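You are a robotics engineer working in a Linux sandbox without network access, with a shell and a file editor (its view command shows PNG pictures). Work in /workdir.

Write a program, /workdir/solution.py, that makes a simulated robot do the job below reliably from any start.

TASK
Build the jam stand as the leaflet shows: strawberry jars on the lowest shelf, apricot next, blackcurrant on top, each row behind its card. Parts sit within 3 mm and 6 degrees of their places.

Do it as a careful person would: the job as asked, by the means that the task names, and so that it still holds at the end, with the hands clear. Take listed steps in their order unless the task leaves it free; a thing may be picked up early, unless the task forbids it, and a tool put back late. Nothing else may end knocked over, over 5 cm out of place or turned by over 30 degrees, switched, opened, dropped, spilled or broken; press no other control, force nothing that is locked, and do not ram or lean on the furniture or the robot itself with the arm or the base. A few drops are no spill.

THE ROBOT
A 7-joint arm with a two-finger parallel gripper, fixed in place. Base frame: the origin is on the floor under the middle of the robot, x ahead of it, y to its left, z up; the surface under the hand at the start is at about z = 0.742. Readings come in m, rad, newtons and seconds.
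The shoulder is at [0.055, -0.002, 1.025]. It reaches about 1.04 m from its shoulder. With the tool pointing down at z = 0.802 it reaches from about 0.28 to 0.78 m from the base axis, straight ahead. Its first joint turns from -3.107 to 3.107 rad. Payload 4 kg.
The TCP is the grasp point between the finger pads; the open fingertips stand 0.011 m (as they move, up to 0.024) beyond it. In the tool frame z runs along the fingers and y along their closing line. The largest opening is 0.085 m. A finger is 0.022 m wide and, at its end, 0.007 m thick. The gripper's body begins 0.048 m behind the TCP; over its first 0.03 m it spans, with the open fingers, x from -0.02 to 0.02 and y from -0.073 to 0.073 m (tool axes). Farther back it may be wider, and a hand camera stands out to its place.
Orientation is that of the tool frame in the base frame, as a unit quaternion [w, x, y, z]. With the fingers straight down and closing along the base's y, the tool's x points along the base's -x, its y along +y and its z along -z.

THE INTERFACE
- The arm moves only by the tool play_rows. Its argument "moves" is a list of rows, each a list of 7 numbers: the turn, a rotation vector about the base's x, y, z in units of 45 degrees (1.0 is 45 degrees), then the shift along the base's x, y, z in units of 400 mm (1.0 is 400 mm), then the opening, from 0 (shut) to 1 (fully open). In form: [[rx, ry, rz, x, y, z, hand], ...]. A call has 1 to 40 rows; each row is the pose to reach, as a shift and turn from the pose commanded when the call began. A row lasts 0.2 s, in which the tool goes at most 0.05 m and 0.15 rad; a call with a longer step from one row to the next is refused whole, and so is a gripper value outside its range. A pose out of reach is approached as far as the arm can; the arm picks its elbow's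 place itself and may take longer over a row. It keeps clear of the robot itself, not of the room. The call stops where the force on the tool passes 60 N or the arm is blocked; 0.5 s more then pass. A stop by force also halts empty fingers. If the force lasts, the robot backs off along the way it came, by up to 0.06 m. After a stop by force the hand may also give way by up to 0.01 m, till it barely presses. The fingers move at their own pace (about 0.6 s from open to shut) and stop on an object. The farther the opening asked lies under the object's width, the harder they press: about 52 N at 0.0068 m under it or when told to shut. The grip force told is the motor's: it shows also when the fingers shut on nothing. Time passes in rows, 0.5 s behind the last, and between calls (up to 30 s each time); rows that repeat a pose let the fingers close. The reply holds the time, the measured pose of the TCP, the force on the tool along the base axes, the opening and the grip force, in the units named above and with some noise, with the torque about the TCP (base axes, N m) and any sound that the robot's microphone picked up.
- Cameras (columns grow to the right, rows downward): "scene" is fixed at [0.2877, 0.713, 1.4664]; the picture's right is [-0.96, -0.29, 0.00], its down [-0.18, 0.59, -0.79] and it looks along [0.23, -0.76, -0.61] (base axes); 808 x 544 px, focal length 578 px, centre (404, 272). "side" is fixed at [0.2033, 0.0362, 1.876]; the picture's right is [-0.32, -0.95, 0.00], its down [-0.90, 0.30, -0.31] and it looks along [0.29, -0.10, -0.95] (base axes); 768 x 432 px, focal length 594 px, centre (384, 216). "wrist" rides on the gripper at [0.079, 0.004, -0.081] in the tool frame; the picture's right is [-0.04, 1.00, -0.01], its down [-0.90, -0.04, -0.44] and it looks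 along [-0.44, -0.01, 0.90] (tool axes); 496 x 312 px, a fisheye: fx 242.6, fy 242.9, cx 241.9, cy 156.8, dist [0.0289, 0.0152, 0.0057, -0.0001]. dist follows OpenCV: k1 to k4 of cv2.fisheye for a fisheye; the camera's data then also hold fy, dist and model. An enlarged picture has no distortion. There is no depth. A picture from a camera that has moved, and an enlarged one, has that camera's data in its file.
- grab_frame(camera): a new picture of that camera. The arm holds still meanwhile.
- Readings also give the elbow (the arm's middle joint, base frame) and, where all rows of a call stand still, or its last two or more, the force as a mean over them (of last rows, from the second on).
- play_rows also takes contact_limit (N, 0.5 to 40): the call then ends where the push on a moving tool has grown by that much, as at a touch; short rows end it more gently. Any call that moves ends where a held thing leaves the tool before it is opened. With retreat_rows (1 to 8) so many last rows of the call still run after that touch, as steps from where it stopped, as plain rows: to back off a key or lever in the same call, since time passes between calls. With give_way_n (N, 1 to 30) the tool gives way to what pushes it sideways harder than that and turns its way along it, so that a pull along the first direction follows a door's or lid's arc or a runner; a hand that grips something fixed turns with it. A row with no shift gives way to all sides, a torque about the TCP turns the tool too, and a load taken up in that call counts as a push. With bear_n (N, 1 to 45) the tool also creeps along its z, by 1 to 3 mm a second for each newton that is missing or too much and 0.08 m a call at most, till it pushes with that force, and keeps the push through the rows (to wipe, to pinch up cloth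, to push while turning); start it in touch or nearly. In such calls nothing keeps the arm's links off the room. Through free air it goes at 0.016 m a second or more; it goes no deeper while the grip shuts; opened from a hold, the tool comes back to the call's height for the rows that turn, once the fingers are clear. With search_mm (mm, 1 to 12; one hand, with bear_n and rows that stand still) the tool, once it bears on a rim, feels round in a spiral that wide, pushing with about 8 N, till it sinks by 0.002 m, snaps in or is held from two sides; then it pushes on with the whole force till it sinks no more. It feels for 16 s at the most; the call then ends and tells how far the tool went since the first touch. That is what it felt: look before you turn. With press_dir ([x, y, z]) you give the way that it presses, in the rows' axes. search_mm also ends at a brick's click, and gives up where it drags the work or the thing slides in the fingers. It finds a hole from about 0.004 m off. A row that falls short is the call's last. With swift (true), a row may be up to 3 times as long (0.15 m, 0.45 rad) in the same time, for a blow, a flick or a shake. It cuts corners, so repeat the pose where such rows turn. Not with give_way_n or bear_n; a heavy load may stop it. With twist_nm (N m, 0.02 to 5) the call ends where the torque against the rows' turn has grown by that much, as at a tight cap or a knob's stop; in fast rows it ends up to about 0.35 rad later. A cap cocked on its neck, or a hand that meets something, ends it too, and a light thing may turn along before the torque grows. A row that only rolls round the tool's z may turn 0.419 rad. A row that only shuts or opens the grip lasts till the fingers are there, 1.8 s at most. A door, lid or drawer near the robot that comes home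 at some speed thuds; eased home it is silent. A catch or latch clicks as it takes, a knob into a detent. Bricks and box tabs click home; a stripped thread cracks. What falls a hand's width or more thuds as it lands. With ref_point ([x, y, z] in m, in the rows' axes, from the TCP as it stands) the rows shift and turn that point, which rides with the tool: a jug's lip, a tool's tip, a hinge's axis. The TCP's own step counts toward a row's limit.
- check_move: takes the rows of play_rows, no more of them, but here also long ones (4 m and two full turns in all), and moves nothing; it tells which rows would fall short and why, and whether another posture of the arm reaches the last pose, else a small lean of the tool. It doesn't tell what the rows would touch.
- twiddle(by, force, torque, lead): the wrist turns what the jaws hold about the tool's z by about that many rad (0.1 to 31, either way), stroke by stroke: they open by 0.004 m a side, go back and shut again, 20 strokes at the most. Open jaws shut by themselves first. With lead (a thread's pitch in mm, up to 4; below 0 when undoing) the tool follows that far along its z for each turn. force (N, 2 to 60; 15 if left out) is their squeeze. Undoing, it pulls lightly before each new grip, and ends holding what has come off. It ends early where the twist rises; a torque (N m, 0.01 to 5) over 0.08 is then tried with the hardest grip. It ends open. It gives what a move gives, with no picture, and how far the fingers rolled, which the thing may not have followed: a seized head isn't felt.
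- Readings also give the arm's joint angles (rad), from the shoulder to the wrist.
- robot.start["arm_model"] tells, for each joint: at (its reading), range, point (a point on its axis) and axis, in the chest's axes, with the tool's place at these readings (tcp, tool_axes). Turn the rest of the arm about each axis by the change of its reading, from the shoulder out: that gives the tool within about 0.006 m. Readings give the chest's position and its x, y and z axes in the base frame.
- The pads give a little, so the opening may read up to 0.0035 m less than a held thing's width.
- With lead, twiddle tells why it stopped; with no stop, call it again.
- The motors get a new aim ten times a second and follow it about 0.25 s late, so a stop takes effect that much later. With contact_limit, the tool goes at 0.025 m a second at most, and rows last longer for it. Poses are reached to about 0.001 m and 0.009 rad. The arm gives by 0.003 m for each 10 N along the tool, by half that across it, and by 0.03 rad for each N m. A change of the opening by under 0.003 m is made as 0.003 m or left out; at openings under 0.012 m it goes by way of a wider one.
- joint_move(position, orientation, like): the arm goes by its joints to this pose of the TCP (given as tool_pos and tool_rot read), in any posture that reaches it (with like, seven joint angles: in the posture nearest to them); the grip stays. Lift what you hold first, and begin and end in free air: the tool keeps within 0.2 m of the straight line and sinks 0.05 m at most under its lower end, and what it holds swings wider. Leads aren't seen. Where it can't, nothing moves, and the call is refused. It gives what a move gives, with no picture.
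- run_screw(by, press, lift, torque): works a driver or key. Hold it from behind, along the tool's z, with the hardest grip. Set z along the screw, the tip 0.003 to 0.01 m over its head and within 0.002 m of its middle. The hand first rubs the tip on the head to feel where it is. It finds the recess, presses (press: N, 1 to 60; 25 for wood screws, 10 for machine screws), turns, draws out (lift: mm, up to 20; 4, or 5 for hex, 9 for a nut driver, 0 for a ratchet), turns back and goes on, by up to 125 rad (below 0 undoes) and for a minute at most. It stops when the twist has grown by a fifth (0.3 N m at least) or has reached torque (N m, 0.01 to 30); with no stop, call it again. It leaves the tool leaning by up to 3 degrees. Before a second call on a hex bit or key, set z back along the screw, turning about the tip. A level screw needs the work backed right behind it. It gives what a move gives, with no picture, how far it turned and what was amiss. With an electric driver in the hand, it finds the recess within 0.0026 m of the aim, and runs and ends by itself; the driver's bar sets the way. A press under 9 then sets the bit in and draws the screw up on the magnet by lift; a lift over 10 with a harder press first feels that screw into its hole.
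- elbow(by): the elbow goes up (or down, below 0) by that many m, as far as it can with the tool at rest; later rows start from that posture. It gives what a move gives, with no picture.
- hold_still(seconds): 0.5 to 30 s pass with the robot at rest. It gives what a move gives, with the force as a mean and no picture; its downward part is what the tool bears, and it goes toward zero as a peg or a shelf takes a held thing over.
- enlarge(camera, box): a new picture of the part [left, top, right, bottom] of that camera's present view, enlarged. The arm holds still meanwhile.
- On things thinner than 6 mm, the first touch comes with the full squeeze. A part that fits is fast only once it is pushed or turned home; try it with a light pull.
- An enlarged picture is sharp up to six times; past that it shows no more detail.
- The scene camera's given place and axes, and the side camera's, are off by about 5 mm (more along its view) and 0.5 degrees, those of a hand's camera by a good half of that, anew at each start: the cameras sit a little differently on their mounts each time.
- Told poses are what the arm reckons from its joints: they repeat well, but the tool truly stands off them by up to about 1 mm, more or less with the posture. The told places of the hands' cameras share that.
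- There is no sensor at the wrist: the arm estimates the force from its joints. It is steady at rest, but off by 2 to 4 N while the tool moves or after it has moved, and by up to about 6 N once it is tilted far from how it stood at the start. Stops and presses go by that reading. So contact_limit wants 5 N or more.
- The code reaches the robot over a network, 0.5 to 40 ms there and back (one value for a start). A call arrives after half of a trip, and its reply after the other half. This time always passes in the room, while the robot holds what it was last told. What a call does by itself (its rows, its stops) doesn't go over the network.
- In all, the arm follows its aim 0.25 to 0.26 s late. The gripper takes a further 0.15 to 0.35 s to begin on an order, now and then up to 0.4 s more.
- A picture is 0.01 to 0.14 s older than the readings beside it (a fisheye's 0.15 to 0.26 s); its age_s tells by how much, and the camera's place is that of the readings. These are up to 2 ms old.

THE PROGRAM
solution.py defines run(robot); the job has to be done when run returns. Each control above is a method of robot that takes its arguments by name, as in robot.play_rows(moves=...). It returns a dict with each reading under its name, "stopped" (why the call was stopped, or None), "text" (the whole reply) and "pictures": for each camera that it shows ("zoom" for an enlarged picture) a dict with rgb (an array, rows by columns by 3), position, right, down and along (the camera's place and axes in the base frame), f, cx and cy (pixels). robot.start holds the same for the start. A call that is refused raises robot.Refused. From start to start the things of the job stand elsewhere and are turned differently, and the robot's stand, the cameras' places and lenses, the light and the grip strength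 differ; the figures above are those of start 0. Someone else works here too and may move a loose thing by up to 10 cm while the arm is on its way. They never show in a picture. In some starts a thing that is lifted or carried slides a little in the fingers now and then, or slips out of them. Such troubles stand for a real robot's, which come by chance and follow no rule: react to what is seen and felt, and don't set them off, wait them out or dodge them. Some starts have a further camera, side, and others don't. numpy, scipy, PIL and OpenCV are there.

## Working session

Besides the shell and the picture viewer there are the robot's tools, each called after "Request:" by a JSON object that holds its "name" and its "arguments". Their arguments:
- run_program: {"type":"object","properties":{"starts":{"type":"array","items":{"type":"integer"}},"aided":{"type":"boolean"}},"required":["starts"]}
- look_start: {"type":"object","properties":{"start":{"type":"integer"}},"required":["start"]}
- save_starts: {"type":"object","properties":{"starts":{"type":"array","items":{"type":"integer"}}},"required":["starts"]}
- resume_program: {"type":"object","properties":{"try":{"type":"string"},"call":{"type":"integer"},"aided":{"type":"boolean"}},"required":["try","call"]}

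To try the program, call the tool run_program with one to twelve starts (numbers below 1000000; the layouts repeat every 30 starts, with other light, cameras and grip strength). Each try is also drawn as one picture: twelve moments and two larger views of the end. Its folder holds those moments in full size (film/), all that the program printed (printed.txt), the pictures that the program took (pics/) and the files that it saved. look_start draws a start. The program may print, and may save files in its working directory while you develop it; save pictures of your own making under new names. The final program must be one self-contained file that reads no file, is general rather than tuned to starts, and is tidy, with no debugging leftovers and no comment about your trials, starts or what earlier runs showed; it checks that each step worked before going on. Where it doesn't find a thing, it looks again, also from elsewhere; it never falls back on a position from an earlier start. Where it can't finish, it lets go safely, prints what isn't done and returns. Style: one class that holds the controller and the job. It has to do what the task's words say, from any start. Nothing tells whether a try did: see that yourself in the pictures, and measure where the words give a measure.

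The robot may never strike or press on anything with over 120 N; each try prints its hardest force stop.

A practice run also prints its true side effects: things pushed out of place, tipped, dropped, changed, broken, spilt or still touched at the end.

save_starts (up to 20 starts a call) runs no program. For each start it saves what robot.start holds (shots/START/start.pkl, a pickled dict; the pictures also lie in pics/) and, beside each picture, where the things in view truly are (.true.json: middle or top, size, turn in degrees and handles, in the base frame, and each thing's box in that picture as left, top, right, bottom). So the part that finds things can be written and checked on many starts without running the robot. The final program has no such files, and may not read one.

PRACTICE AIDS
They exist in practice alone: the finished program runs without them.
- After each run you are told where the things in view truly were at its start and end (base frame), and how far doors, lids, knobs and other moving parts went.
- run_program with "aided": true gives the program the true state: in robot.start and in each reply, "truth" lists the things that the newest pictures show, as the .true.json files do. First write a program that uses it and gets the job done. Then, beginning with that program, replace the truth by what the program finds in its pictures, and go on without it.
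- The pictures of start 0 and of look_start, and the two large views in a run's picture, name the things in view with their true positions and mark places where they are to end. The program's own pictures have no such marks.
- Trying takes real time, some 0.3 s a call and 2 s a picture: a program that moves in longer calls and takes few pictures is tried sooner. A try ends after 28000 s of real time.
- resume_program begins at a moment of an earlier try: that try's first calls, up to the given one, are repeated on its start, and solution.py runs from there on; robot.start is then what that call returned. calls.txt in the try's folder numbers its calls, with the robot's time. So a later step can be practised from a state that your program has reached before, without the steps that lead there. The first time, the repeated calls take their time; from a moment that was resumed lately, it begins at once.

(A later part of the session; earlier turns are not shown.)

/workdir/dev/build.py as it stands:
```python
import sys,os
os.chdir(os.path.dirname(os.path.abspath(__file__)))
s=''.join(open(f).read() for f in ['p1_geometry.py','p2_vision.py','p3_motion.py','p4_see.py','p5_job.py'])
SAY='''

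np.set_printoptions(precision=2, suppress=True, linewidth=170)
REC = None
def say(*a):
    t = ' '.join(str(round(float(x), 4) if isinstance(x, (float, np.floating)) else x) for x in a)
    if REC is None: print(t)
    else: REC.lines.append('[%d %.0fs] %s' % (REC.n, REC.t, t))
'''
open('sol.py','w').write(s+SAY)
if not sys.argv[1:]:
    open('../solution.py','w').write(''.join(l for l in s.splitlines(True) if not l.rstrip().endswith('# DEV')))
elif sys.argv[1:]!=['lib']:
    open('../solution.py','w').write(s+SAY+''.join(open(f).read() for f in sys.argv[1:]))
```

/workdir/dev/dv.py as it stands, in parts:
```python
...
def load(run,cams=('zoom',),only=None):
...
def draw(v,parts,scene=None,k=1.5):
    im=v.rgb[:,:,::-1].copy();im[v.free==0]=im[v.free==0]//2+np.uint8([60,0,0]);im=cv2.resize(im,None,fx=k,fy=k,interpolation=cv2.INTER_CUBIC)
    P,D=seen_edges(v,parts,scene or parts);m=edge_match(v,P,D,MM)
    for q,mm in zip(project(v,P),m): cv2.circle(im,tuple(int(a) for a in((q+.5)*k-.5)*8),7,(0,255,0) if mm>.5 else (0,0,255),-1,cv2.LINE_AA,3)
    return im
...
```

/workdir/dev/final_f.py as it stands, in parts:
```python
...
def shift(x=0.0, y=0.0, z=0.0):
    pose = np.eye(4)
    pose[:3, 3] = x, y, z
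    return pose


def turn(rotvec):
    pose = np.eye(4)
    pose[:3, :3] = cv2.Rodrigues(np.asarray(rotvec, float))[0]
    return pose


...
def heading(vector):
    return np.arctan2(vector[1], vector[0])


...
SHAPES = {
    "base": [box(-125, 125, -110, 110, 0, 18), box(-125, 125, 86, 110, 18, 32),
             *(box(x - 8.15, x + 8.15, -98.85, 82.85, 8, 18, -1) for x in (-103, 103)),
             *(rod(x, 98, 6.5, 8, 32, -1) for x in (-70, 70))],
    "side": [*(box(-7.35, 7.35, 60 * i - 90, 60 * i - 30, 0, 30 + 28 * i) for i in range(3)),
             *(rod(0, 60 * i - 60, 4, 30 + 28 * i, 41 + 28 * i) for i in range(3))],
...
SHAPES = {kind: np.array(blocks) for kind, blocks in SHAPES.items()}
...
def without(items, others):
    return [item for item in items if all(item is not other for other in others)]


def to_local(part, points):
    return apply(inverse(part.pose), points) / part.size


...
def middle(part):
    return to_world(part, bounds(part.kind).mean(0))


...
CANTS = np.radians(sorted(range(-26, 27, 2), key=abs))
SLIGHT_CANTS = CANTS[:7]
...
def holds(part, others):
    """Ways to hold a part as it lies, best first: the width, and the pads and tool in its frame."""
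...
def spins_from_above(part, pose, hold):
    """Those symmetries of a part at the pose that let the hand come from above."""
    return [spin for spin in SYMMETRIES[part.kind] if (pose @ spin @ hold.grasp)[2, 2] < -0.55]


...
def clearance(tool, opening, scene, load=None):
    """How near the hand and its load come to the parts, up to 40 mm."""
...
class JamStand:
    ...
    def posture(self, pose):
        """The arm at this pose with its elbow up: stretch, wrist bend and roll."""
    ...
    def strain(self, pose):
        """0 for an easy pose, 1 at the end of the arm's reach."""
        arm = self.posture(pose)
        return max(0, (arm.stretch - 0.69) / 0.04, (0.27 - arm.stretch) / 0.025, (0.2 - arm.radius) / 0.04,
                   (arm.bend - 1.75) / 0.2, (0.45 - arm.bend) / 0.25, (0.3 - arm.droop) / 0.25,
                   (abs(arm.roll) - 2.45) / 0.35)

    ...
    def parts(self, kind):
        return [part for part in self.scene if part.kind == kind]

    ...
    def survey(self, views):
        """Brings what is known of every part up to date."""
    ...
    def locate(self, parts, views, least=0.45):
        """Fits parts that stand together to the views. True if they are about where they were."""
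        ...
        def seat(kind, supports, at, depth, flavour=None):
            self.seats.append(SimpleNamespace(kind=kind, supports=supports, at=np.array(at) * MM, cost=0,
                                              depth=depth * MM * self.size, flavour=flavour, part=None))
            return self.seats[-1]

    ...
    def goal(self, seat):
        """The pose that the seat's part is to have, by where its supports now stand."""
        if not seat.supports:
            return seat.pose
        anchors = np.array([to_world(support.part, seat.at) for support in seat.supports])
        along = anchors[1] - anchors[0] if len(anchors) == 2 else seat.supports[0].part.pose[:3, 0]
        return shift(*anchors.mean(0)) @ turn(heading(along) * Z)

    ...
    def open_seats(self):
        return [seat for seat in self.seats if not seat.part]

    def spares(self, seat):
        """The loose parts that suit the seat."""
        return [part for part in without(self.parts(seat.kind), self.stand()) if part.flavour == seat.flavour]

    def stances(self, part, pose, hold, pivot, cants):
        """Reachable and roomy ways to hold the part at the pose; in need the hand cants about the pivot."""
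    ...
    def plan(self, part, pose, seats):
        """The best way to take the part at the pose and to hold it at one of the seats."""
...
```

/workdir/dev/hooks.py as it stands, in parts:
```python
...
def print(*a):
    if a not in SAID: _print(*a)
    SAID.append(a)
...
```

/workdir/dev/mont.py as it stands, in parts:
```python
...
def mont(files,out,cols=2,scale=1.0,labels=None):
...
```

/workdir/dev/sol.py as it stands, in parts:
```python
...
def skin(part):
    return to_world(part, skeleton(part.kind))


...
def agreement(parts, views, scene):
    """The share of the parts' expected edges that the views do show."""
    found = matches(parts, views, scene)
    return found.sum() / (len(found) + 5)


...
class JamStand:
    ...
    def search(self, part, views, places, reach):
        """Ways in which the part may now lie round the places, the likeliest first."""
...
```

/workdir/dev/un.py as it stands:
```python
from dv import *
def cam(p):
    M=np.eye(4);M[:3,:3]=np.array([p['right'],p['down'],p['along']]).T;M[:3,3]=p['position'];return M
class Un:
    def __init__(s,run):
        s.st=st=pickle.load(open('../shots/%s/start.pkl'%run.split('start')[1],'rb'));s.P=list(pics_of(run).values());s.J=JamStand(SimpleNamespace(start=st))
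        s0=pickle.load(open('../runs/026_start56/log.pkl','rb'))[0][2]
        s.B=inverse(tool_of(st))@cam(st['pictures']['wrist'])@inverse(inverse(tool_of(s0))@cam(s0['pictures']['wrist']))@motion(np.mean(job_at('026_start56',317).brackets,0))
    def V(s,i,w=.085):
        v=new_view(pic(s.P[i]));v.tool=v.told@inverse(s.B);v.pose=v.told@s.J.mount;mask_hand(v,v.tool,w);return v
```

```bash
cd /workdir/dev; cat p3_motion.py
```

```text
# -------------------------------------------------------------------------------- the kit

KIT = {"shelf": 3, "side": 2, "rack": 1, "sign": 1, "jar": 9}
FLAVOURS = ("strawberry", "apricot", "blackcurrant")
ROUND = ("jar", "post")
LEVEL = np.array([5 * MM, 5 * MM, 0, 0, 0, 0.05])
SPINS = [turn(angle * Z) for angle in np.radians(np.arange(0, 360, 15))]
SYMMETRIES = {"side": SPINS[:1], "shelf": SPINS[:1], "jar": SPINS, "card": SPINS[::12],
              "post": SPINS, "sign": SPINS[::12]}
# Quarter turns that lay a part on the faces it may fall on, and on those it may be set down on.
FACES = {"side": [Y, -Y], "shelf": [X, -X, 2 * X], "jar": [Y], "card": [X, Y], "post": [Y], "sign": [X]}
RESTS = {**FACES, "shelf": [Y, -Y, 2 * X], "card": [X, -X, 2 * X], "sign": [Y, -Y, X]}
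# Patches that are paler than the part's other end.
PALE = {"jar": [rod(0, 0, 19.8, 8, 10)], "card": [box(-18, 18, -1.95, 1.95, 18, 21)],
        "sign": [rod(x, 0, 3, 41.9, 42) for x in (-70, 70)]}
# Where the pads may take a part: closing axis, width, place, and how much worse that is.
PINCHES = {
    "side": [(X, 15, (0, 19, 48), 0), (X, 15, (0, 38, 58), 0.6), (X, 15, (0, 0, 48), 1),
             (X, 15, (0, 42, 72), 1.2), (X, 15, (0, 58, 74), 2.5), (Y, 60, (0, 60, 76), 12),
             (Z, 58, (0, -18, 29), 14), (Z, 30, (0, -79, 15), 16)],
    "shelf": [*((Y, 58.2, (x, 0, z), abs(x) / 20 + (z - 15) / 3)
                for x in range(-90, 91, 15) for z in (15, 19)),
              *((Z, 14, (x, 0, 7), 12) for x in (-90, 90))],
    "jar": [(Y, 39.6, (0, 0, 31), 0), (Y, 39.6, (0, 0, 37), 0.7), (Y, 39.6, (0, 0, 16), 3),
            (Z, 39.6, (0, 0, 19.8), 12)],
    "card": [*((Y, 3.8, (x, 0, z), abs(abs(x) - 27) / 4 + abs(z - 27) / 6)
               for x in (-31, -29, -27, -25, 0, 25, 27, 29, 31) for z in (27, 30, 0)),
             *((X, 55.8, (0, y, 23), 30 + abs(y)) for y in (0, -8, 8)), (Z, 28, (0, 0, 14), 34)],
    "post": [(Y, 12, (0, 0, 100), 0), (Y, 12, (0, 0, 132), 0.8), (Y, 12, (0, 0, 150), 1.5)],
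    "sign": [*((Y, 21.6, (x, 0, 30), abs(x) / 20) for x in range(-50, 51, 25)),
             *((Z, 42, (x, 0, 21), 12) for x in (-25, 25))],
}
PAD = 12 * MM
# Sideways leans of the hand that lengthen its reach. The large ones only serve to fetch a part nearer.
CANTS = np.radians(sorted(range(-26, 27, 2), key=abs))
SLIGHT_CANTS = CANTS[:7]
# Where to feel for a seat: across the pads, and farther along them, since a part can slide that way.
PROBES = 1.2 * MM * np.array(sorted(itertools.product(range(-2, 3), range(-4, 5)),
                                    key=lambda step: np.hypot(1.9 * step[0], step[1])))
POST_PROBES = 1.2 * MM * np.array(sorted(itertools.product(range(-2, 3), range(-9, 10)),
                                         key=lambda step: (1 + step[0] ** 2) * (2 + abs(step[1])))[:70])


def holds(part, others):
    """Ways to hold a part as it lies, best first: the width, and the pads and tool in its frame."""
    flips = SPINS[:1] if part.kind in ROUND and abs(part.pose[2, 2]) > 0.995 else SPINS[::12]
    options = [(cost + abs(pitch) / 25 + (pitch / 35) ** 2, axis, width, place, pitch, flip)
               for axis, width, place, cost in PINCHES[part.kind] if abs(part.pose[2, :3] @ axis) < 0.8
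               for pitch in range(-50, 51, 10) for flip in flips]
    points = skin(part)
    for cost, axis, width, place, pitch, flip in sorted(options, key=lambda option: option[0]):
        axis, width, pads = part.pose[:3, :3] @ axis, width * MM * part.size, np.array(place) * MM * part.size
        tool = (shift(*apply(part.pose, pads)) @ turn((heading(axis) - np.pi / 2) * Z)
                @ turn(np.arcsin(axis[2]) * X) @ flip @ turn(np.radians(pitch) * Y)
                @ DOWN @ shift(z=PAD - fingertip(width)))
        sunk = max(points[:, 2].min() + 0.5 * MM - hand_points(tool, width)[:, 2].min(), 0)
        # A stray part may lie on others; then the fingertips reach less far down.
        lift = next((lift for lift in np.arange(sunk, PAD * (part.misses > 0), 2 * MM)
                     if clearance(shift(z=lift) @ tool, width, others) > MM), sunk)
        tool = shift(z=lift) @ tool
        between_tips = apply(tool, np.outer(np.linspace(-11, 11, 7) * MM, X) + fingertip(width) * Z)
        if distance(part, between_tips) < 0 and distance(hand(tool, width + 6 * MM), points) > 2 * MM:
            yield SimpleNamespace(cost=cost, width=width, pads=pads, grasp=inverse(part.pose) @ tool,
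                                  hidden=part.kind == "card" and apply(inverse(tool), middle(part))[0] < 0)


def spins_from_above(part, pose, hold):
    """Those symmetries of a part at the pose that let the hand come from above."""
    return [spin for spin in SYMMETRIES[part.kind] if (pose @ spin @ hold.grasp)[2, 2] < -0.55]


def upright(pose):
    return pose[2, 2] > 0.995


def hand(tool, opening):
    return SimpleNamespace(kind="hand", shape=hand_shape(opening), pose=tool, size=1)


def hand_points(tool, opening):
    return apply(tool, hand_skin(round(opening, 4)))


@functools.cache
def hand_skin(opening):
    shape = hand_shape(opening)
    return np.r_[block_edges(shape[[0, 1, 5, 6]], 8 * MM), block_edges(shape, 25 * MM)][:, 0]


def clearance(tool, opening, scene, load=None):
    """How near the hand and its load come to the parts, up to 40 mm."""
    bodies = [(hand(tool, opening), hand_points(tool, opening))] + ([(load, skin(load))] if load else [])
    least = 40 * MM
    for (body, points), part in itertools.product(bodies, scene):
        centre, radius = middle(part), extent(part)
        if distance(body, centre[None]) < radius + least:
            near = points[np.linalg.norm(points - centre, axis=1) < radius + least]
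            least = min(least, distance(part, near), distance(body, skin(part)))
    return least


class Trouble(Exception):
    """A step did not work."""


class JamStand:
    """The controller and the job."""

    ROUNDS = 14

    def __init__(self, robot):
        self.robot = robot
        self.read(robot.start)
        self.aim = self.tool.copy()
        self.grip = FULL_OPENING
        arm = robot.start["arm_model"]
        points = np.array([*arm["point"], arm["tcp"]]) + robot.start["chest position"]
        self.shoulder = np.r_[points[0, :2], points[1, 2]]
        self.links = np.linalg.norm(np.diff(points[1::2], axis=0), axis=1)
        self.table, self.size = 0.742, 1.0
        self.mount, self.brackets = np.eye(4), []
        self.scene, self.lost, self.seats, self.spots, self.backdrop = [], [], [], [], []
        self.load, self.mishap = None, self.tool[:3, 3]

    # ------------------------------------------------------------------------- the arm

    def read(self, reply):
        w, x, y, z = reply["tool_rot"]
        self.tool = motion(np.r_[reply["tool_pos"], Rotation.from_quat([x, y, z, w]).as_rotvec()])
        self.opening = reply["grip_width"]
        self.joints = np.array(reply["joint angles"])
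        self.force = np.array(reply["contact_force"])
        self.stopped = reply["stopped"]

    def play(self, poses, **options):
        """Runs through the poses, one row each. True if nothing stopped the arm."""
        for first in range(0, len(poses), 40):
            batch = poses[first:first + 40]
            steps = [difference(self.aim, pose) for pose in batch]
            rows = [np.r_[s[3:] / (np.pi / 4), s[:3] / 0.4, self.grip / FULL_OPENING].tolist()
                    for s in steps]
            self.read(self.robot.play_rows(moves=rows, **options))
            if self.stopped or not self.is_at(batch[-1], 4 * MM):
                say('  stop', (self.stopped or '')[:60], difference(batch[-1], self.tool) * 1000)  # DEV
                way = self.line(batch, 0.2 * MM) if "row's line" in (self.stopped or "") else [self.tool]
                self.aim = min(way, key=lambda pose: np.linalg.norm((pose - self.tool)[:3, 3]))
                return False
            self.aim = batch[-1]
        return True

    def is_at(self, pose, tolerance):
        return abs(difference(pose, self.tool) * np.repeat([1, 0.1], 3)).max() < tolerance

    def line(self, poses, pace):
        """Rows that lead straight through the poses, by about pace each."""
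        rows = []
        for start, end in itertools.pairwise([self.aim, *poses]):
            step = difference(start, end)
            count = int(max(np.linalg.norm(step[:3]) / pace, np.linalg.norm(step[3:]) / 0.1)) + 1
            rows += [nudged(start, step * (k + 1) / count) for k in range(count)]
        return rows

    def slide(self, *poses):
        return self.play(self.line(poses, 14 * MM))

    def creep(self, *poses, pace=5 * MM, force=7):
        """Goes slowly through the poses. False if the tool touched something."""
        return self.play(self.line(poses, pace), contact_limit=force)

        self.grip = float(np.clip(opening, 0, FULL_OPENING))
        self.play([self.aim])

    def settle(self):
        self.read(self.robot.hold_still(seconds=0.5))

    def trim(self, pose, point):
        """Takes out the tool's error at a point, as far as the arm's 1 mm and half-degree steps can."""
        lever, steps = apply(inverse(pose), point), np.repeat([MM, np.radians(0.5)], 3)
        for _ in range(2):
            self.settle()
            error = difference(np.eye(4), inverse(self.tool) @ pose)
            spin = np.fix(error / steps + 0.35 * np.sign(error))[3:] * steps[3:]
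            move = (error[:3] + np.cross(error[3:] - spin, lever)) / MM
            say('  trim', error / steps, move)  # DEV
            if abs(move * [1, 1, 0.5]).max() < 0.65 and not spin.any():
                break
            self.creep(self.aim @ motion(np.r_[np.rint(move) * MM, spin]))

    def posture(self, pose):
        """The arm at this pose with its elbow up: stretch, wrist bend and roll."""
        upper, fore, hand = self.links
        wrist = pose[:3, 3] - hand * pose[:3, 2] - self.shoulder
        stretch = np.linalg.norm(wrist)
        dip = np.arccos(np.clip((fore ** 2 + stretch ** 2 - upper ** 2) / (2 * fore * stretch), -1, 1))
        hinge = unit(np.cross(Z, wrist))
        bend = swing(turn(hinge * dip)[:3, :3] @ unit(wrist), pose[:3, 2])
        return SimpleNamespace(stretch=stretch, radius=np.hypot(*wrist[:2]), bend=np.linalg.norm(bend),
                               droop=bend @ hinge, roll=np.arctan2(bend @ pose[:3, 0], -bend @ pose[:3, 1]))

    def strain(self, pose):
        """0 for an easy pose, 1 at the end of the arm's reach."""
        arm = self.posture(pose)
        return max(0, (arm.stretch - 0.69) / 0.04, (0.27 - arm.stretch) / 0.025, (0.2 - arm.radius) / 0.04,
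                   (arm.bend - 1.75) / 0.2, (0.45 - arm.bend) / 0.25, (0.3 - arm.droop) / 0.25,
                   (abs(arm.roll) - 2.45) / 0.35)

    def polar(self, pose):
        """A pose as bearing, radius, height, two leans and roll about the robot's column."""
        offset = pose[:3, 3] - self.shoulder
        facing = turn(-heading(offset) * Z) @ pose
        lean = swing(-Z, facing[:3, 2])
        roll = heading((turn(-lean) @ facing)[:3, 0])
        joint = self.posture(pose).roll
        return np.r_[heading(offset), np.hypot(*offset[:2]), pose[2, 3], lean[:2],
                     joint + wrap(roll - joint)]

    def from_polar(self, bearing, radius, height, lean_x=0.0, lean_y=0.0, roll=0.0):
        return (shift(*self.shoulder[:2], height) @ turn(bearing * Z) @ shift(radius)
                @ turn([lean_x, lean_y, 0]) @ turn((roll + np.pi) * Z) @ DOWN)

    def arc(self, stations):
        """Rows through polar stations, eased in and out."""
        dense = np.vstack([np.linspace(a, b, 12) for a, b in itertools.pairwise(stations)])
        poses = [self.from_polar(*station) for station in dense]
        steps = np.array([difference(a, b) for a, b in itertools.pairwise(poses)])
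        cost = np.maximum(np.linalg.norm(steps[:, :3], axis=1) / 0.044,
                          np.linalg.norm(steps[:, 3:], axis=1) / 0.135)
        along = np.r_[0, np.cumsum(cost + 1e-9)]
        speed = np.r_[0.5, np.ones(int(along[-1])), 0.5, 0.15]
        marks = np.cumsum(speed) / speed.sum() * along[-1]
        return [self.from_polar(*(np.interp(mark, along, column) for column in dense.T))
                for mark in marks]

    def raised(self, station, height):
        """The station at least that high, drawn in as far as the arm's reach asks."""
        station = np.r_[station[:2], max(station[2], height), station[3:]]
        while self.posture(self.from_polar(*station)).stretch > 0.731 and station[1] > 0.3:
            station[1] -= 3 * MM
        return station

    def above(self, pose, height):
        return self.from_polar(*self.raised(self.polar(pose), pose[2, 3] + height))

    def room(self, pose):
        """How near the hand at this pose, with what it holds, comes to anything."""
        if not self.load:
            return clearance(pose, self.grip, self.scene)
        part = self.load.part
        # A post can slide far down between the pads unseen.
        slack = shift(z=-25 * MM if part.kind == "post" else 0)
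        return clearance(pose, self.load.hold.width, without(self.scene, [part]),
                         changed(part, pose=slack @ pose @ self.load.held))

    def route(self, pose):
        """The lowest way to the pose that keeps the hand and its load well clear of everything."""
        start, end = self.polar(self.aim), self.polar(pose)
        wanted = min(30 * MM, self.room(self.aim) - MM, self.room(pose) - MM)
        options = []
        for height in min(start[2], end[2]) + np.arange(0, 0.34, 0.02):
            rows = self.arc([start, self.raised(start, height), self.raised(end, height), end])
            spare = np.inf
            for row in rows:
                away = min(np.linalg.norm(difference(row, stop) * [1, 1, 0, 0.1, 0.1, 0.1])
                           for stop in (self.aim, pose))
                spare = min(spare, self.room(row) - min(30 * MM, wanted + away / 2))
                if spare < -25 * MM:
                    break
            if spare >= 0:
                return rows
            options.append((spare + height / 100, rows))
        return max(options, key=lambda option: option[0])[1]

    def travel(self, pose):
        for attempt in range(3):
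            swivel = abs(self.joints[2])
            if attempt == 2 or not self.load and (swivel > 1.2 or self.joints[5] < 0):
                self.unwind()
            elif attempt or swivel > 0.8:
                self.read(self.robot.elbow(by=0.4))
            arrived = self.play(self.route(pose))
            self.check_load()
            if arrived:
                return
            self.slide(self.above(self.tool, 40 * MM))
        raise Trouble("the arm could not get through")

    def unwind(self):
        """Takes a swivelled elbow or a folded wrist back to the usual posture, high above the table."""
        bearing = self.polar(self.tool)[0]
        self.slide(self.above(self.tool, max(self.table + 0.35 - self.tool[2, 3], 0)))
        pose = self.from_polar(bearing, 0.45, self.table + 0.45)
        with contextlib.suppress(self.robot.Refused):
            self.read(self.robot.joint_move(
                position=pose[:3, 3].tolist(), like=[bearing, 0.3, 0, 1, 0, 1.8, 0],
                orientation=np.roll(Rotation.from_matrix(pose[:3, :3]).as_quat(), 1).tolist()))
            self.aim = self.tool
        say('  unwind', self.joints)  # DEV

    def check_load(self):
        if self.load and not -3 * MM < self.opening - self.load.hold.width < 3 * MM:
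            raise Trouble(f"the {self.load.part.kind} is not in the hand as it should be")
```

```bash
cd /workdir/dev; export OMP_NUM_THREADS=1 OPENBLAS_NUM_THREADS=1; python3 build.py lib; cmp ../solution.py final_f.py && echo same
cat > r179.py <<'E'
from un import *
U=Un('049_start179');J=U.J
sol.say=lambda *a:None
J.close_ups=lambda p:[]
J.survey([U.V(i) for i in range(8)])
del J.close_ups
for q in J.open_seats()[:14]: q.part=J.spares(q)[0];q.part.pose=J.goal(q)
sol.say=lambda *a: (a[0]=='search' or a[0]=='find' or len(a)>1 and isinstance(a[1],str) and a[1] in('card','rack','post')) and print(*a)
cards={c.flavour:c for c in J.parts('card')};rack,=J.parts('rack')
def show(): print('  STATE rack',middle(rack),round(heading(rack.pose[:3,0]),3),[(k[0],(to_local(rack,middle(c))*1000).round(1),c.pose[2,:3].round(2)) for k,c in cards.items()],[(to_local(rack,middle(c))*1000).round(1) for c in J.parts('post')])
def rnd(first,near):
    it=iter(near);J.close_ups=lambda p:[U.V(next(it)),U.V(next(it))]
    print('== tour',first)
    try: J.survey([U.V(i) for i in range(first,first+8)])
    except (Trouble,StopIteration) as t: print('T',t)
    del J.close_ups;show();pickle.dump(vars(J),open(f'un_179_{first}.pkl','wb'))
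if __name__=='__main__':
    show();c=cards['apricot']
    c.attempts=1;rnd(53,range(61,65));J.locate([c],[U.V(65)],.3);show();ims=[draw(U.V(65),[c],J.scene,k=1.05)]
    c.attempts=2;rnd(66,range(74,78));rnd(78,range(86,90));ims+=[draw(U.V(90),[rack,*cards.values()],k=1.05)]
    mont(ims,'a.png',3)
E
time python3 r179.py
```

```text
same
  STATE rack [0.665 0.414 0.747] -0.849 [('b', array([44., 22., 25.]), array([0., 0., 1.])), ('s', array([ 12., -22.,  25.]), array([0., 0., 1.])), ('a', array([ 76., -22.,  25.]), array([0., 0., 1.]))] [array([-95.,   0.,  90.]), array([-45.,   0.,  90.])]
== tour 53
  locate rack 6 0.72 [-0.048  0.061  0.397]
  locate post 1 0.69 [ 0.73   0.075 -0.   ]
  locate post 1 0.48 [-0.872  0.989 -0.   ]
  locate card 1 0.72 [ 0.07  -0.162  0.594]
  locate card 1 0.71 [-0.035 -0.13   1.222]
  locate card 1 0.53 [ 2.085 -1.321 22.144]
search post 8 (np.float64(0.68), 54, [345.0, 340.0, 766.0], [1.0, -0.0, -0.0])
search post 2
search post 2 (np.float64(0.51), 13, [613.0, 541.0, 758.0], [0.98, 0.0, 0.2])
search card 8
T 
  STATE rack [0.665 0.414 0.747] -0.849 [('b', array([44.2, 21.9, 25. ]), array([-0.,  0.,  1.])), ('s', array([ 12.1, -22.1,  25. ]), array([-0.,  0.,  1.])), ('a', array([ 76., -22.,  25.]), array([0., 0., 1.]))] [array([-94.6,   0.6,  90. ])]
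  locate card 1 0.67 [  2.105   1.206 103.183]
  STATE rack [0.665 0.414 0.747] -0.849 [('b', array([44.2, 21.9, 25. ]), array([-0.,  0.,  1.])), ('s', array([ 12.1, -22.1,  25. ]), array([-0.,  0.,  1.])), ('a', array([ 76.5, -19.7,  25. ]), array([0., 0., 1.]))] [array([-94.6,   0.6,  90. ])]
== tour 66
  locate rack 4 0.72 [  9.417  10.654 118.069]
  locate post 1 0.65 [ 0.94  -0.462  0.   ]
  locate card 1 0.71 [0.824 1.106 1.831]
  locate card 1 0.75 [-0.484 -0.179 -0.951]
search post 8 (np.float64(0.4), 4, [638.0, 455.0, 829.0], [0.0, -0.0, 1.0]) (np.float64(0.39), 3, [640.0, 455.0, 823.0], [0.0, 0.0, 1.0])
search post 2 (np.float64(0.75), 61, [640.0, 455.0, 829.0], [0.0, 0.0, 1.0]) (np.float64(0.76), 60, [640.0, 455.0, 823.0], [0.0, -0.0, 1.0])
search card 8
search card 2 (np.float64(0.62), 53, [721.0, 355.0, 767.0], [0.22, -0.05, 0.97]) (np.float64(0.45), 17, [717.0, 358.0, 787.0], [-0.54, 0.11, 0.84])
  STATE rack [0.674 0.425 0.747] -0.731 [('b', array([44. , 23.3, 25. ]), array([-0.,  0.,  1.])), ('s', array([ 11.8, -22.6,  25. ]), array([-0.,  0.,  1.])), ('a', array([ 79.4, -20.5,  29.9]), array([ 0.22, -0.05,  0.97]))] [array([-93.6,   0.9,  90. ]), array([-44.4,  -0.1,  90. ])]
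== tour 78
  locate rack 5 0.78 [ 0.048  0.206 -1.204]
  locate post 1 0.65 [ 0.122 -0.422  0.   ]
  locate card 1 0.72 [0.007 0.063 2.263]
  locate card 1 0.76 [-0.078  0.052  1.54 ]
  locate post 1 0.57 [ 1.07  0.47 -0.  ]
  locate card 1 0.64 [-0.356  0.501  4.006]
search post 8 (np.float64(0.42), 4, [640.0, 456.0, 823.0], [0.0, -0.0, 1.0]) (np.float64(0.29), 0, [641.0, 456.0, 829.0], [0.0, -0.0, 1.0])
search post 2 (np.float64(0.73), 56, [640.0, 455.0, 823.0], [0.0, 0.0, 1.0]) (np.float64(0.73), 55, [640.0, 455.0, 823.0], [0.0, -0.0, 1.0])
search card 8 (np.float64(0.37), 13, [721.0, 355.0, 767.0], [0.22, -0.05, 0.97])
search card 2 (np.float64(0.6), 62, [721.0, 354.0, 767.0], [0.22, -0.05, 0.97]) (np.float64(0.55), 39, [721.0, 355.0, 768.0], [-0.19, -0.0, 0.98])
  STATE rack [0.674 0.425 0.747] -0.732 [('b', array([44. , 23.3, 25. ]), array([-0.,  0.,  1.])), ('s', array([ 11.7, -22.6,  25. ]), array([-0.,  0.,  1.])), ('a', array([ 79.9, -20.6,  29.9]), array([ 0.22, -0.05,  0.97]))] [array([-93.2,   0.6,  90. ]), array([-44.3,  -0.2,  85. ])]
real	5m19.696s
user	5m18.625s
sys	0m0.658s
```

```bash
cd /workdir/dev; export OMP_NUM_THREADS=1 OPENBLAS_NUM_THREADS=1; cmp ../solution.py final_f.py && echo same
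cat > q179.py <<'E'
from un import *
U=Un('049_start179');J=U.J
for f in (53,78):
    vars(J).update(pickle.load(open(f'un_179_{f}.pkl','rb')))
    for p in J.scene: p.shape=SHAPES[p.kind]
    cards={c.flavour:c for c in J.parts('card')};rack,=J.parts('rack')
    for s in J.open_seats()[:2]:
        if s.flavour in cards: s.part=cards[s.flavour];s.part.pose=J.goal(s)
    c=cards['blackcurrant'];seat=[s for s in J.seats if s.kind=='card'][2]
    print(f,'card',middle(c),np.hypot(*(middle(c)-J.shoulder)[:2]),c.misses)
    t=time.time();p=J.plan(c,c.pose,[seat]);print('direct',p.cost,time.time()-t)
    H=list(holds(c,without(J.scene,[c])));print(len(H))
    R=[]
    for h in H:
        for spin in spins_from_above(c,c.pose,h):
            axis=np.cross(h.grasp[:3,1],(c.pose@spin)[2,:3])
            for cant in CANTS:
                tool=c.pose@spin@shift(*h.pads)@turn(cant*axis)@shift(*-h.pads)@h.grasp
                st=max(J.strain(tool),J.strain(shift(z=.03)@tool))
                if st<1.15:
                    R.append((abs(round(np.degrees(cant))),round(st,2),round(h.cost,1),(h.pads*1000).round().tolist(),round(np.degrees(np.arccos(-h.grasp[2,2]*.9999))),round(clearance(tool,h.width,without(J.scene,[c]))*1000,1),h.hidden,round(J.posture(tool).stretch,3), len(J.stances(c,J.goal(seat),h,seat.depth/3*Z,SLIGHT_CANTS))))
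                    if st<1: break
    R=[r for r in R if r[5]>0]
    for r in sorted(R)[:40]: print(r)
E
time python3 q179.py
```

```text
same
53 card [0.712 0.395 0.762] 0.762156679660604 0
direct 11.301329272468603 4.4455485343933105
584
(4, np.float64(1.08), 1.9, [-28.0, 0.0, 28.0], 30, np.float64(0.2), np.False_, np.float64(0.731), 0)
(4, np.float64(1.08), 1.9, [-28.0, 0.0, 28.0], 30, np.float64(0.2), np.True_, np.float64(0.731), 0)
(4, np.float64(1.08), 1.9, [28.0, 0.0, 28.0], 30, np.float64(0.2), np.False_, np.float64(0.731), 0)
(4, np.float64(1.08), 1.9, [28.0, 0.0, 28.0], 30, np.float64(0.2), np.True_, np.float64(0.731), 0)
(4, np.float64(1.08), 2.4, [-30.0, 0.0, 28.0], 30, np.float64(0.2), np.False_, np.float64(0.731), 0)
(4, np.float64(1.08), 2.4, [-30.0, 0.0, 28.0], 30, np.float64(0.2), np.True_, np.float64(0.731), 0)
(4, np.float64(1.08), 2.4, [-28.0, 0.0, 31.0], 30, np.float64(1.4), np.False_, np.float64(0.731), 0)
(4, np.float64(1.08), 2.4, [-28.0, 0.0, 31.0], 30, np.float64(3.3), np.True_, np.float64(0.731), 0)
(4, np.float64(1.08), 2.4, [-26.0, 0.0, 28.0], 30, np.float64(0.2), np.True_, np.float64(0.731), 0)
(4, np.float64(1.08), 2.4, [26.0, 0.0, 28.0], 30, np.float64(0.2), np.True_, np.float64(0.731), 0)
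(4, np.float64(1.08), 2.4, [28.0, 0.0, 31.0], 30, np.float64(1.4), np.False_, np.float64(0.731), 0)
(4, np.float64(1.08), 2.4, [28.0, 0.0, 31.0], 30, np.float64(3.3), np.True_, np.float64(0.731), 0)
(4, np.float64(1.08), 2.4, [30.0, 0.0, 28.0], 30, np.float64(0.2), np.False_, np.float64(0.731), 0)
(4, np.float64(1.08), 2.4, [30.0, 0.0, 28.0], 30, np.float64(0.2), np.True_, np.float64(0.731), 0)
(4, np.float64(1.08), 2.9, [-32.0, 0.0, 28.0], 30, np.float64(0.2), np.False_, np.float64(0.731), 0)
(4, np.float64(1.08), 2.9, [-32.0, 0.0, 28.0], 30, np.float64(0.2), np.True_, np.float64(0.731), 0)
(4, np.float64(1.08), 2.9, [-30.0, 0.0, 31.0], 30, np.float64(3.3), np.False_, np.float64(0.731), 0)
(4, np.float64(1.08), 2.9, [-30.0, 0.0, 31.0], 30, np.float64(3.3), np.True_, np.float64(0.731), 0)
(4, np.float64(1.08), 2.9, [-26.0, 0.0, 31.0], 30, np.float64(3.3), np.True_, np.float64(0.731), 0)
(4, np.float64(1.08), 2.9, [26.0, 0.0, 31.0], 30, np.float64(3.3), np.True_, np.float64(0.731), 0)
(4, np.float64(1.08), 2.9, [30.0, 0.0, 31.0], 30, np.float64(3.3), np.False_, np.float64(0.731), 0)
(4, np.float64(1.08), 2.9, [30.0, 0.0, 31.0], 30, np.float64(3.3), np.True_, np.float64(0.731), 0)
(4, np.float64(1.08), 2.9, [32.0, 0.0, 28.0], 30, np.float64(0.2), np.False_, np.float64(0.731), 0)
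(4, np.float64(1.08), 2.9, [32.0, 0.0, 28.0], 30, np.float64(0.2), np.True_, np.float64(0.731), 0)
(4, np.float64(1.08), 3.4, [-32.0, 0.0, 31.0], 30, np.float64(3.3), np.False_, np.float64(0.731), 2)
(4, np.float64(1.08), 3.4, [-32.0, 0.0, 31.0], 30, np.float64(3.3), np.True_, np.float64(0.731), 2)
(4, np.float64(1.08), 3.4, [32.0, 0.0, 31.0], 30, np.float64(3.3), np.False_, np.float64(0.731), 2)
(4, np.float64(1.08), 3.4, [32.0, 0.0, 31.0], 30, np.float64(3.3), np.True_, np.float64(0.731), 2)
(4, np.float64(1.09), 1.1, [-28.0, 0.0, 28.0], 20, np.float64(1.0), np.False_, np.float64(0.731), 2)
(4, np.float64(1.09), 1.1, [28.0, 0.0, 28.0], 20, np.float64(1.0), np.False_, np.float64(0.731), 2)
(4, np.float64(1.09), 1.6, [-30.0, 0.0, 28.0], 20, np.float64(0.8), np.False_, np.float64(0.731), 2)
(4, np.float64(1.09), 1.6, [-26.0, 0.0, 28.0], 20, np.float64(1.0), np.False_, np.float64(0.731), 2)
(4, np.float64(1.09), 1.6, [26.0, 0.0, 28.0], 20, np.float64(1.0), np.False_, np.float64(0.731), 2)
(4, np.float64(1.09), 1.6, [30.0, 0.0, 28.0], 20, np.float64(0.8), np.False_, np.float64(0.731), 2)
(4, np.float64(1.09), 8.7, [0.0, 0.0, 28.0], 30, np.float64(0.2), np.True_, np.float64(0.732), 0)
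(4, np.float64(1.09), 8.7, [0.0, 0.0, 28.0], 30, np.float64(0.2), np.True_, np.float64(0.732), 0)
(4, np.float64(1.1), 1.6, [-28.0, 0.0, 31.0], 20, np.float64(2.2), np.False_, np.float64(0.731), 2)
(4, np.float64(1.1), 1.6, [28.0, 0.0, 31.0], 20, np.float64(2.2), np.False_, np.float64(0.731), 2)
(4, np.float64(1.1), 2.1, [-30.0, 0.0, 31.0], 20, np.float64(0.8), np.False_, np.float64(0.731), 2)
(4, np.float64(1.1), 2.1, [-26.0, 0.0, 31.0], 20, np.float64(3.8), np.False_, np.float64(0.731), 2)
78 card [0.724 0.413 0.762] 0.7817845466952296 0
direct inf 4.267008066177368
584
(6, np.float64(1.14), 1.6, [-26.0, 0.0, 28.0], 20, np.float64(0.9), np.True_, np.float64(0.733), 0)
(6, np.float64(1.14), 1.6, [26.0, 0.0, 28.0], 20, np.float64(0.9), np.True_, np.float64(0.733), 0)
(6, np.float64(1.15), 2.1, [-26.0, 0.0, 31.0], 20, np.float64(4.0), np.True_, np.float64(0.733), 0)
(6, np.float64(1.15), 2.1, [26.0, 0.0, 31.0], 20, np.float64(4.0), np.True_, np.float64(0.733), 0)
(8, np.float64(0.88), 1.6, [-26.0, 0.0, 28.0], 20, np.float64(0.7), np.True_, np.float64(0.723), 0)
(8, np.float64(0.88), 1.6, [26.0, 0.0, 28.0], 20, np.float64(0.7), np.True_, np.float64(0.723), 0)
(8, np.float64(0.89), 1.1, [-28.0, 0.0, 28.0], 20, np.float64(0.7), np.True_, np.float64(0.723), 0)
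(8, np.float64(0.89), 1.1, [28.0, 0.0, 28.0], 20, np.float64(0.7), np.True_, np.float64(0.723), 0)
(8, np.float64(0.89), 2.1, [-26.0, 0.0, 31.0], 20, np.float64(3.4), np.True_, np.float64(0.723), 0)
(8, np.float64(0.89), 2.1, [26.0, 0.0, 31.0], 20, np.float64(3.4), np.True_, np.float64(0.723), 0)
(8, np.float64(0.9), 1.6, [-30.0, 0.0, 28.0], 20, np.float64(0.7), np.True_, np.float64(0.723), 2)
(8, np.float64(0.9), 1.6, [-28.0, 0.0, 31.0], 20, np.float64(3.7), np.True_, np.float64(0.723), 2)
(8, np.float64(0.9), 1.6, [28.0, 0.0, 31.0], 20, np.float64(3.7), np.True_, np.float64(0.723), 2)
(8, np.float64(0.9), 1.6, [30.0, 0.0, 28.0], 20, np.float64(0.7), np.True_, np.float64(0.723), 2)
(8, np.float64(0.91), 2.1, [-32.0, 0.0, 28.0], 20, np.float64(0.7), np.True_, np.float64(0.724), 2)
(8, np.float64(0.91), 2.1, [-30.0, 0.0, 31.0], 20, np.float64(3.8), np.True_, np.float64(0.724), 2)
(8, np.float64(0.91), 2.1, [30.0, 0.0, 31.0], 20, np.float64(3.8), np.True_, np.float64(0.724), 2)
(8, np.float64(0.91), 2.1, [32.0, 0.0, 28.0], 20, np.float64(0.7), np.True_, np.float64(0.724), 2)
(8, np.float64(0.92), 2.6, [-32.0, 0.0, 31.0], 20, np.float64(3.8), np.True_, np.float64(0.724), 2)
(8, np.float64(0.92), 2.6, [32.0, 0.0, 31.0], 20, np.float64(3.8), np.True_, np.float64(0.724), 2)
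(10, np.float64(0.91), 1.0, [-26.0, 0.0, 28.0], 10, np.float64(1.9), np.True_, np.float64(0.723), 2)
(10, np.float64(0.91), 1.0, [26.0, 0.0, 28.0], 10, np.float64(1.9), np.True_, np.float64(0.723), 2)
(10, np.float64(0.92), 1.5, [-26.0, 0.0, 31.0], 10, np.float64(4.9), np.True_, np.float64(0.724), 2)
(10, np.float64(0.92), 1.5, [26.0, 0.0, 31.0], 10, np.float64(4.9), np.True_, np.float64(0.724), 2)
(10, np.float64(0.93), 0.5, [-28.0, 0.0, 28.0], 10, np.float64(1.9), np.True_, np.float64(0.724), 2)
(10, np.float64(0.93), 0.5, [28.0, 0.0, 28.0], 10, np.float64(1.9), np.True_, np.float64(0.724), 2)
(10, np.float64(0.94), 1.0, [-30.0, 0.0, 28.0], 10, np.float64(1.8), np.True_, np.float64(0.724), 2)
(10, np.float64(0.94), 1.0, [-28.0, 0.0, 31.0], 10, np.float64(5.0), np.True_, np.float64(0.724), 2)
(10, np.float64(0.94), 1.0, [28.0, 0.0, 31.0], 10, np.float64(5.0), np.True_, np.float64(0.724), 2)
(10, np.float64(0.94), 1.0, [30.0, 0.0, 28.0], 10, np.float64(1.8), np.True_, np.float64(0.724), 2)
(10, np.float64(0.95), 1.5, [-32.0, 0.0, 28.0], 10, np.float64(1.9), np.True_, np.float64(0.725), 2)
(10, np.float64(0.95), 1.5, [-30.0, 0.0, 31.0], 10, np.float64(4.8), np.True_, np.float64(0.725), 2)
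(10, np.float64(0.95), 1.5, [30.0, 0.0, 31.0], 10, np.float64(4.8), np.True_, np.float64(0.725), 2)
(10, np.float64(0.95), 1.5, [32.0, 0.0, 28.0], 10, np.float64(1.9), np.True_, np.float64(0.725), 2)
(10, np.float64(0.96), 2.0, [-32.0, 0.0, 31.0], 10, np.float64(5.0), np.True_, np.float64(0.725), 2)
(10, np.float64(0.96), 2.0, [32.0, 0.0, 31.0], 10, np.float64(5.0), np.True_, np.float64(0.725), 2)
(10, np.float64(1.12), 6.8, [0.0, 0.0, 28.0], 1, np.float64(3.0), np.False_, np.float64(0.731), 0)
(10, np.float64(1.12), 6.8, [0.0, 0.0, 28.0], 1, np.float64(3.0), np.True_, np.float64(0.731), 0)
(10, np.float64(1.13), 7.2, [0.0, 0.0, 31.0], 1, np.float64(6.1), np.False_, np.float64(0.732), 0)
(10, np.float64(1.13), 7.2, [0.0, 0.0, 31.0], 1, np.float64(6.1), np.True_, np.float64(0.732), 0)
real	1m19.808s
user	1m19.459s
sys	0m0.144s
```

```bash
cd /workdir/dev; export OMP_NUM_THREADS=1 OPENBLAS_NUM_THREADS=1; sed -n '312,380p' ../runs/049_start179/calls.txt | cut -c1-170; cat hooks.py; cat build.py; head -c 300 res116.py; echo; tail -c 900 res116.py
cat > s179.py <<'E'
from un import *
U=Un('049_start179');J=U.J
vars(J).update(pickle.load(open(f'un_179_53.pkl','rb')))
for p in J.scene+sum(J.lost,[]): p.shape=SHAPES[p.kind]
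c=[g[0] for g in J.lost if g[0].kind=='card'][0]
ims=[]
for a in (61,63):
    near=[U.V(a),U.V(a+1)];F=J.search(c,near,skin(c),.09)
    print(a,[(middle(f),f.pose[2,:3],round(agreement([f],near,J.scene),2)) for f in F[:4]])
    ims+=[draw(v,F[:1] or [c],J.scene,k=1) for v in near]
ims+=[draw(U.V(65),F[:1] or [c],J.scene,k=1),draw(U.V(90),[c],J.scene,k=1)]
mont(ims,'a.png',3)
E
time python3 s179.py
```

```text
312 485.5 s hold_still
313 485.6 s enlarge
314 512.3 s play_rows
315 513.3 s hold_still
316 513.3 s enlarge
317 516.4 s play_rows
318 517.4 s hold_still
319 518.7 s play_rows
320 519.8 s play_rows
321 520.8 s hold_still
322 522.3 s play_rows
323 523.5 s play_rows
324 524.6 s play_rows
325 526.7 s play_rows
326 529.5 s play_rows
327 530.6 s hold_still
328 530.6 s enlarge
329 532.6 s play_rows
330 533.6 s hold_still
331 533.6 s enlarge
332 535.7 s play_rows
333 536.7 s hold_still
334 536.7 s enlarge
335 538.6 s elbow
336 540.6 s play_rows
337 541.6 s hold_still
338 541.6 s enlarge
339 547.2 s play_rows
340 548.3 s hold_still
341 548.3 s enlarge
342 550.7 s play_rows
343 551.7 s hold_still
344 551.8 s enlarge
345 554.2 s play_rows
346 555.2 s hold_still
347 555.2 s enlarge
348 557.7 s play_rows
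349 558.7 s hold_still
350 558.7 s enlarge
351 591.9 s play_rows
352 592.9 s hold_still
353 592.9 s enlarge
354 598.0 s play_rows
355 599.0 s hold_still
356 599.0 s enlarge
357 630.9 s play_rows
358 631.9 s hold_still
359 631.9 s enlarge
360 637.1 s play_rows
361 638.1 s hold_still
362 638.1 s enlarge
363 656.6 s play_rows
364 657.6 s hold_still
365 657.6 s enlarge
366 661.0 s play_rows
367 662.0 s hold_still
368 662.9 s play_rows
369 664.1 s play_rows
370 665.1 s hold_still
371 666.0 s play_rows
372 667.1 s play_rows
373 669.2 s play_rows
374 672.1 s play_rows
375 673.1 s hold_still
376 673.1 s enlarge
377 675.2 s play_rows
378 676.3 s hold_still
379 676.3 s enlarge
380 678.3 s play_rows


# ======================= development recorder (not part of the final program)
import pickle, traceback, time as _time
class Rec:
    def __init__(s, robot):
        s._r = robot; s.start = robot.start; s.Refused = robot.Refused; s.log = []; s.lines = []; s.states = {}; s.n = 0; s.t = 0; s._add('start', {}, robot.start)
    def _add(s, name, kw, r):
        q = dict(r); q['pictures'] = {c: {**p, 'rgb': None} for c, p in r['pictures'].items()}
        s.t = r.get('time', s.t); s.truth = r.get('truth')
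        s.log.append((name, kw, q))
    def __getattr__(s, name):
        def call(**kw):
            r = getattr(s._r, name)(**kw); s.n += 1; s._add(name, kw, r); return r
        return call
_look = JamStand.look
def look(self, *a, **k):
    v = _look(self, *a, **k)
    REC.states[REC.n] = pickle.dumps({k: x for k, x in vars(self).items() if k not in ('robot', 'views', 'backdrop')})
    return v
JamStand.look = look
_run = run
_print = print; SAID = []
def print(*a):
    if a not in SAID: _print(*a)
    SAID.append(a)
def run(robot):
    global REC
    REC = Rec(robot); t0 = _time.time()
    try: _run(REC)
    except Exception: print(traceback.format_exc()[-500:])
    pickle.dump(REC.log, open('log.pkl', 'wb')); pickle.dump(REC.states, open('states.pkl', 'wb'))
    open('trace.txt', 'w').write('\n'.join(REC.lines) + '\n')
    print('real %.0f cpu %.0f' % (_time.time() - t0, _time.process_time()))
import sys,os
os.chdir(os.path.dirname(os.path.abspath(__file__)))
s=''.join(open(f).read() for f in ['p1_geometry.py','p2_vision.py','p3_motion.py','p4_see.py','p5_job.py'])
SAY='''

np.set_printoptions(precision=2, suppress=True, linewidth=170)
REC = None
def say(*a):
    t = ' '.join(str(round(float(x), 4) if isinstance(x, (float, np.floating)) else x) for x in a)
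    if REC is None: print(t)
    else: REC.lines.append('[%d %.0fs] %s' % (REC.n, REC.t, t))
'''
open('sol.py','w').write(s+SAY)
if not sys.argv[1:]:
    open('../solution.py','w').write(''.join(l for l in s.splitlines(True) if not l.rstrip().endswith('# DEV')))
elif sys.argv[1:]!=['lib']:
    open('../solution.py','w').write(s+SAY+''.join(open(f).read() for f in sys.argv[1:]))

import base64, zlib
ST, MEM = pickle.loads(zlib.decompress(base64.b64decode("eJzFnXlATN8XwFsJ2ZefkN1XkpDSQt1sDSKJyJJMNZlSTaZJG75JIU1EQ3YK2bPLUr2EkC0VSaWVpFKyZv29WW7UOPjGe/P+6E333fve55177r3n3eXcAKWNapVyomOpQIPf1JPH8fBgOQos+Eo8lg9PYMOVl5PjObuxjHoO0R7SnMfhuNp5cDyNes4Zoj1MZ4iOFhk8bJhWz6HaQ4YaDLUVR+ByeK
t2/zLVtmDiWfm30tYaWQA6c0E4RmfulYjCThBI6Hr7vNOB3e5gT149MQn2n3FZG5Y3NBPqMlZ1zDe1PfPwnxbRo3uE9tWTbIZxJ98c2849SPX0J8eP9fiI+u/X8hPrz/G8QH7f9GFx/e/wPig/b/oIsP+3+G+Ojy/wzxYf9/EB9d/v8gPuz/BeKjy/8LxIfX/0J8dK3/hfjw+g+ID1r/QRcfnv8H8dE1/w/iw+O/EB9d478QH+7/g/jo6v+D+LD9B/HRZf9BfAfddEqIKpjvXWIoyzKS+u83iC9o/Ghrl7Gw/tm/C9yYP4X69i2hiUH7FtGFxCCfS3lqp5/XPb8XZ9u4gy6FSBKOcDx8PbrmmIZNGPX7m0J8bzOifYe+eAjycTqfUHr4RXp8kC4+848WyhYRD0A+T5O4sBg+9f4FIL7xahO2DfoH5nMMuGa1qFJ2+Yv3/4X4oP1/6eLD+79BfHTt/wbx4f0/ID5o/w+6+LD/Z4gP8v9MFx/2/wfxQf7/6OLD/l8gPsj/C118eP0vxEfX+l+ID6//gPig9R908eH5fxAfNP+PLj48/gvxQeO/dPHh/j+ID+r/o4sP238QH2T/0cU3r49VSoctsP49/V+Cvb7S32nfWPwmbs6ebKaHQJpUMVjE2VkcvwANmLsu+Y1GPNq6RXiUidJ7rRRo/x+X1DWH")))
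_init = JamStand.__init__
def init(self, robot):
    robot.start = {**ST, **robot.hold_still(seconds=0.5), 'pictures': ST['pictures']}
    _init(self, robot); vars(self).update(MEM)
JamStand.__init__ = init
search card 2
61 []
search card 2 (np.float64(0.51), 26, [702.0, 339.0, 766.0], [-0.19, -0.07, 0.98]) (np.float64(0.44), 23, [700.0, 342.0, 763.0], [-0.0, -0.0, 1.0])
63 [(array([0.702, 0.339, 0.766]), array([-0.189, -0.067,  0.98 ]), np.float64(0.82)), (array([0.7  , 0.342, 0.763]), array([-0., -0.,  1.]), np.float64(0.66)), (array([0.699, 0.342, 0.762]), array([0., 0., 1.]), np.float64(0.63))]
real	0m13.844s
user	0m13.595s
sys	0m0.172s
```

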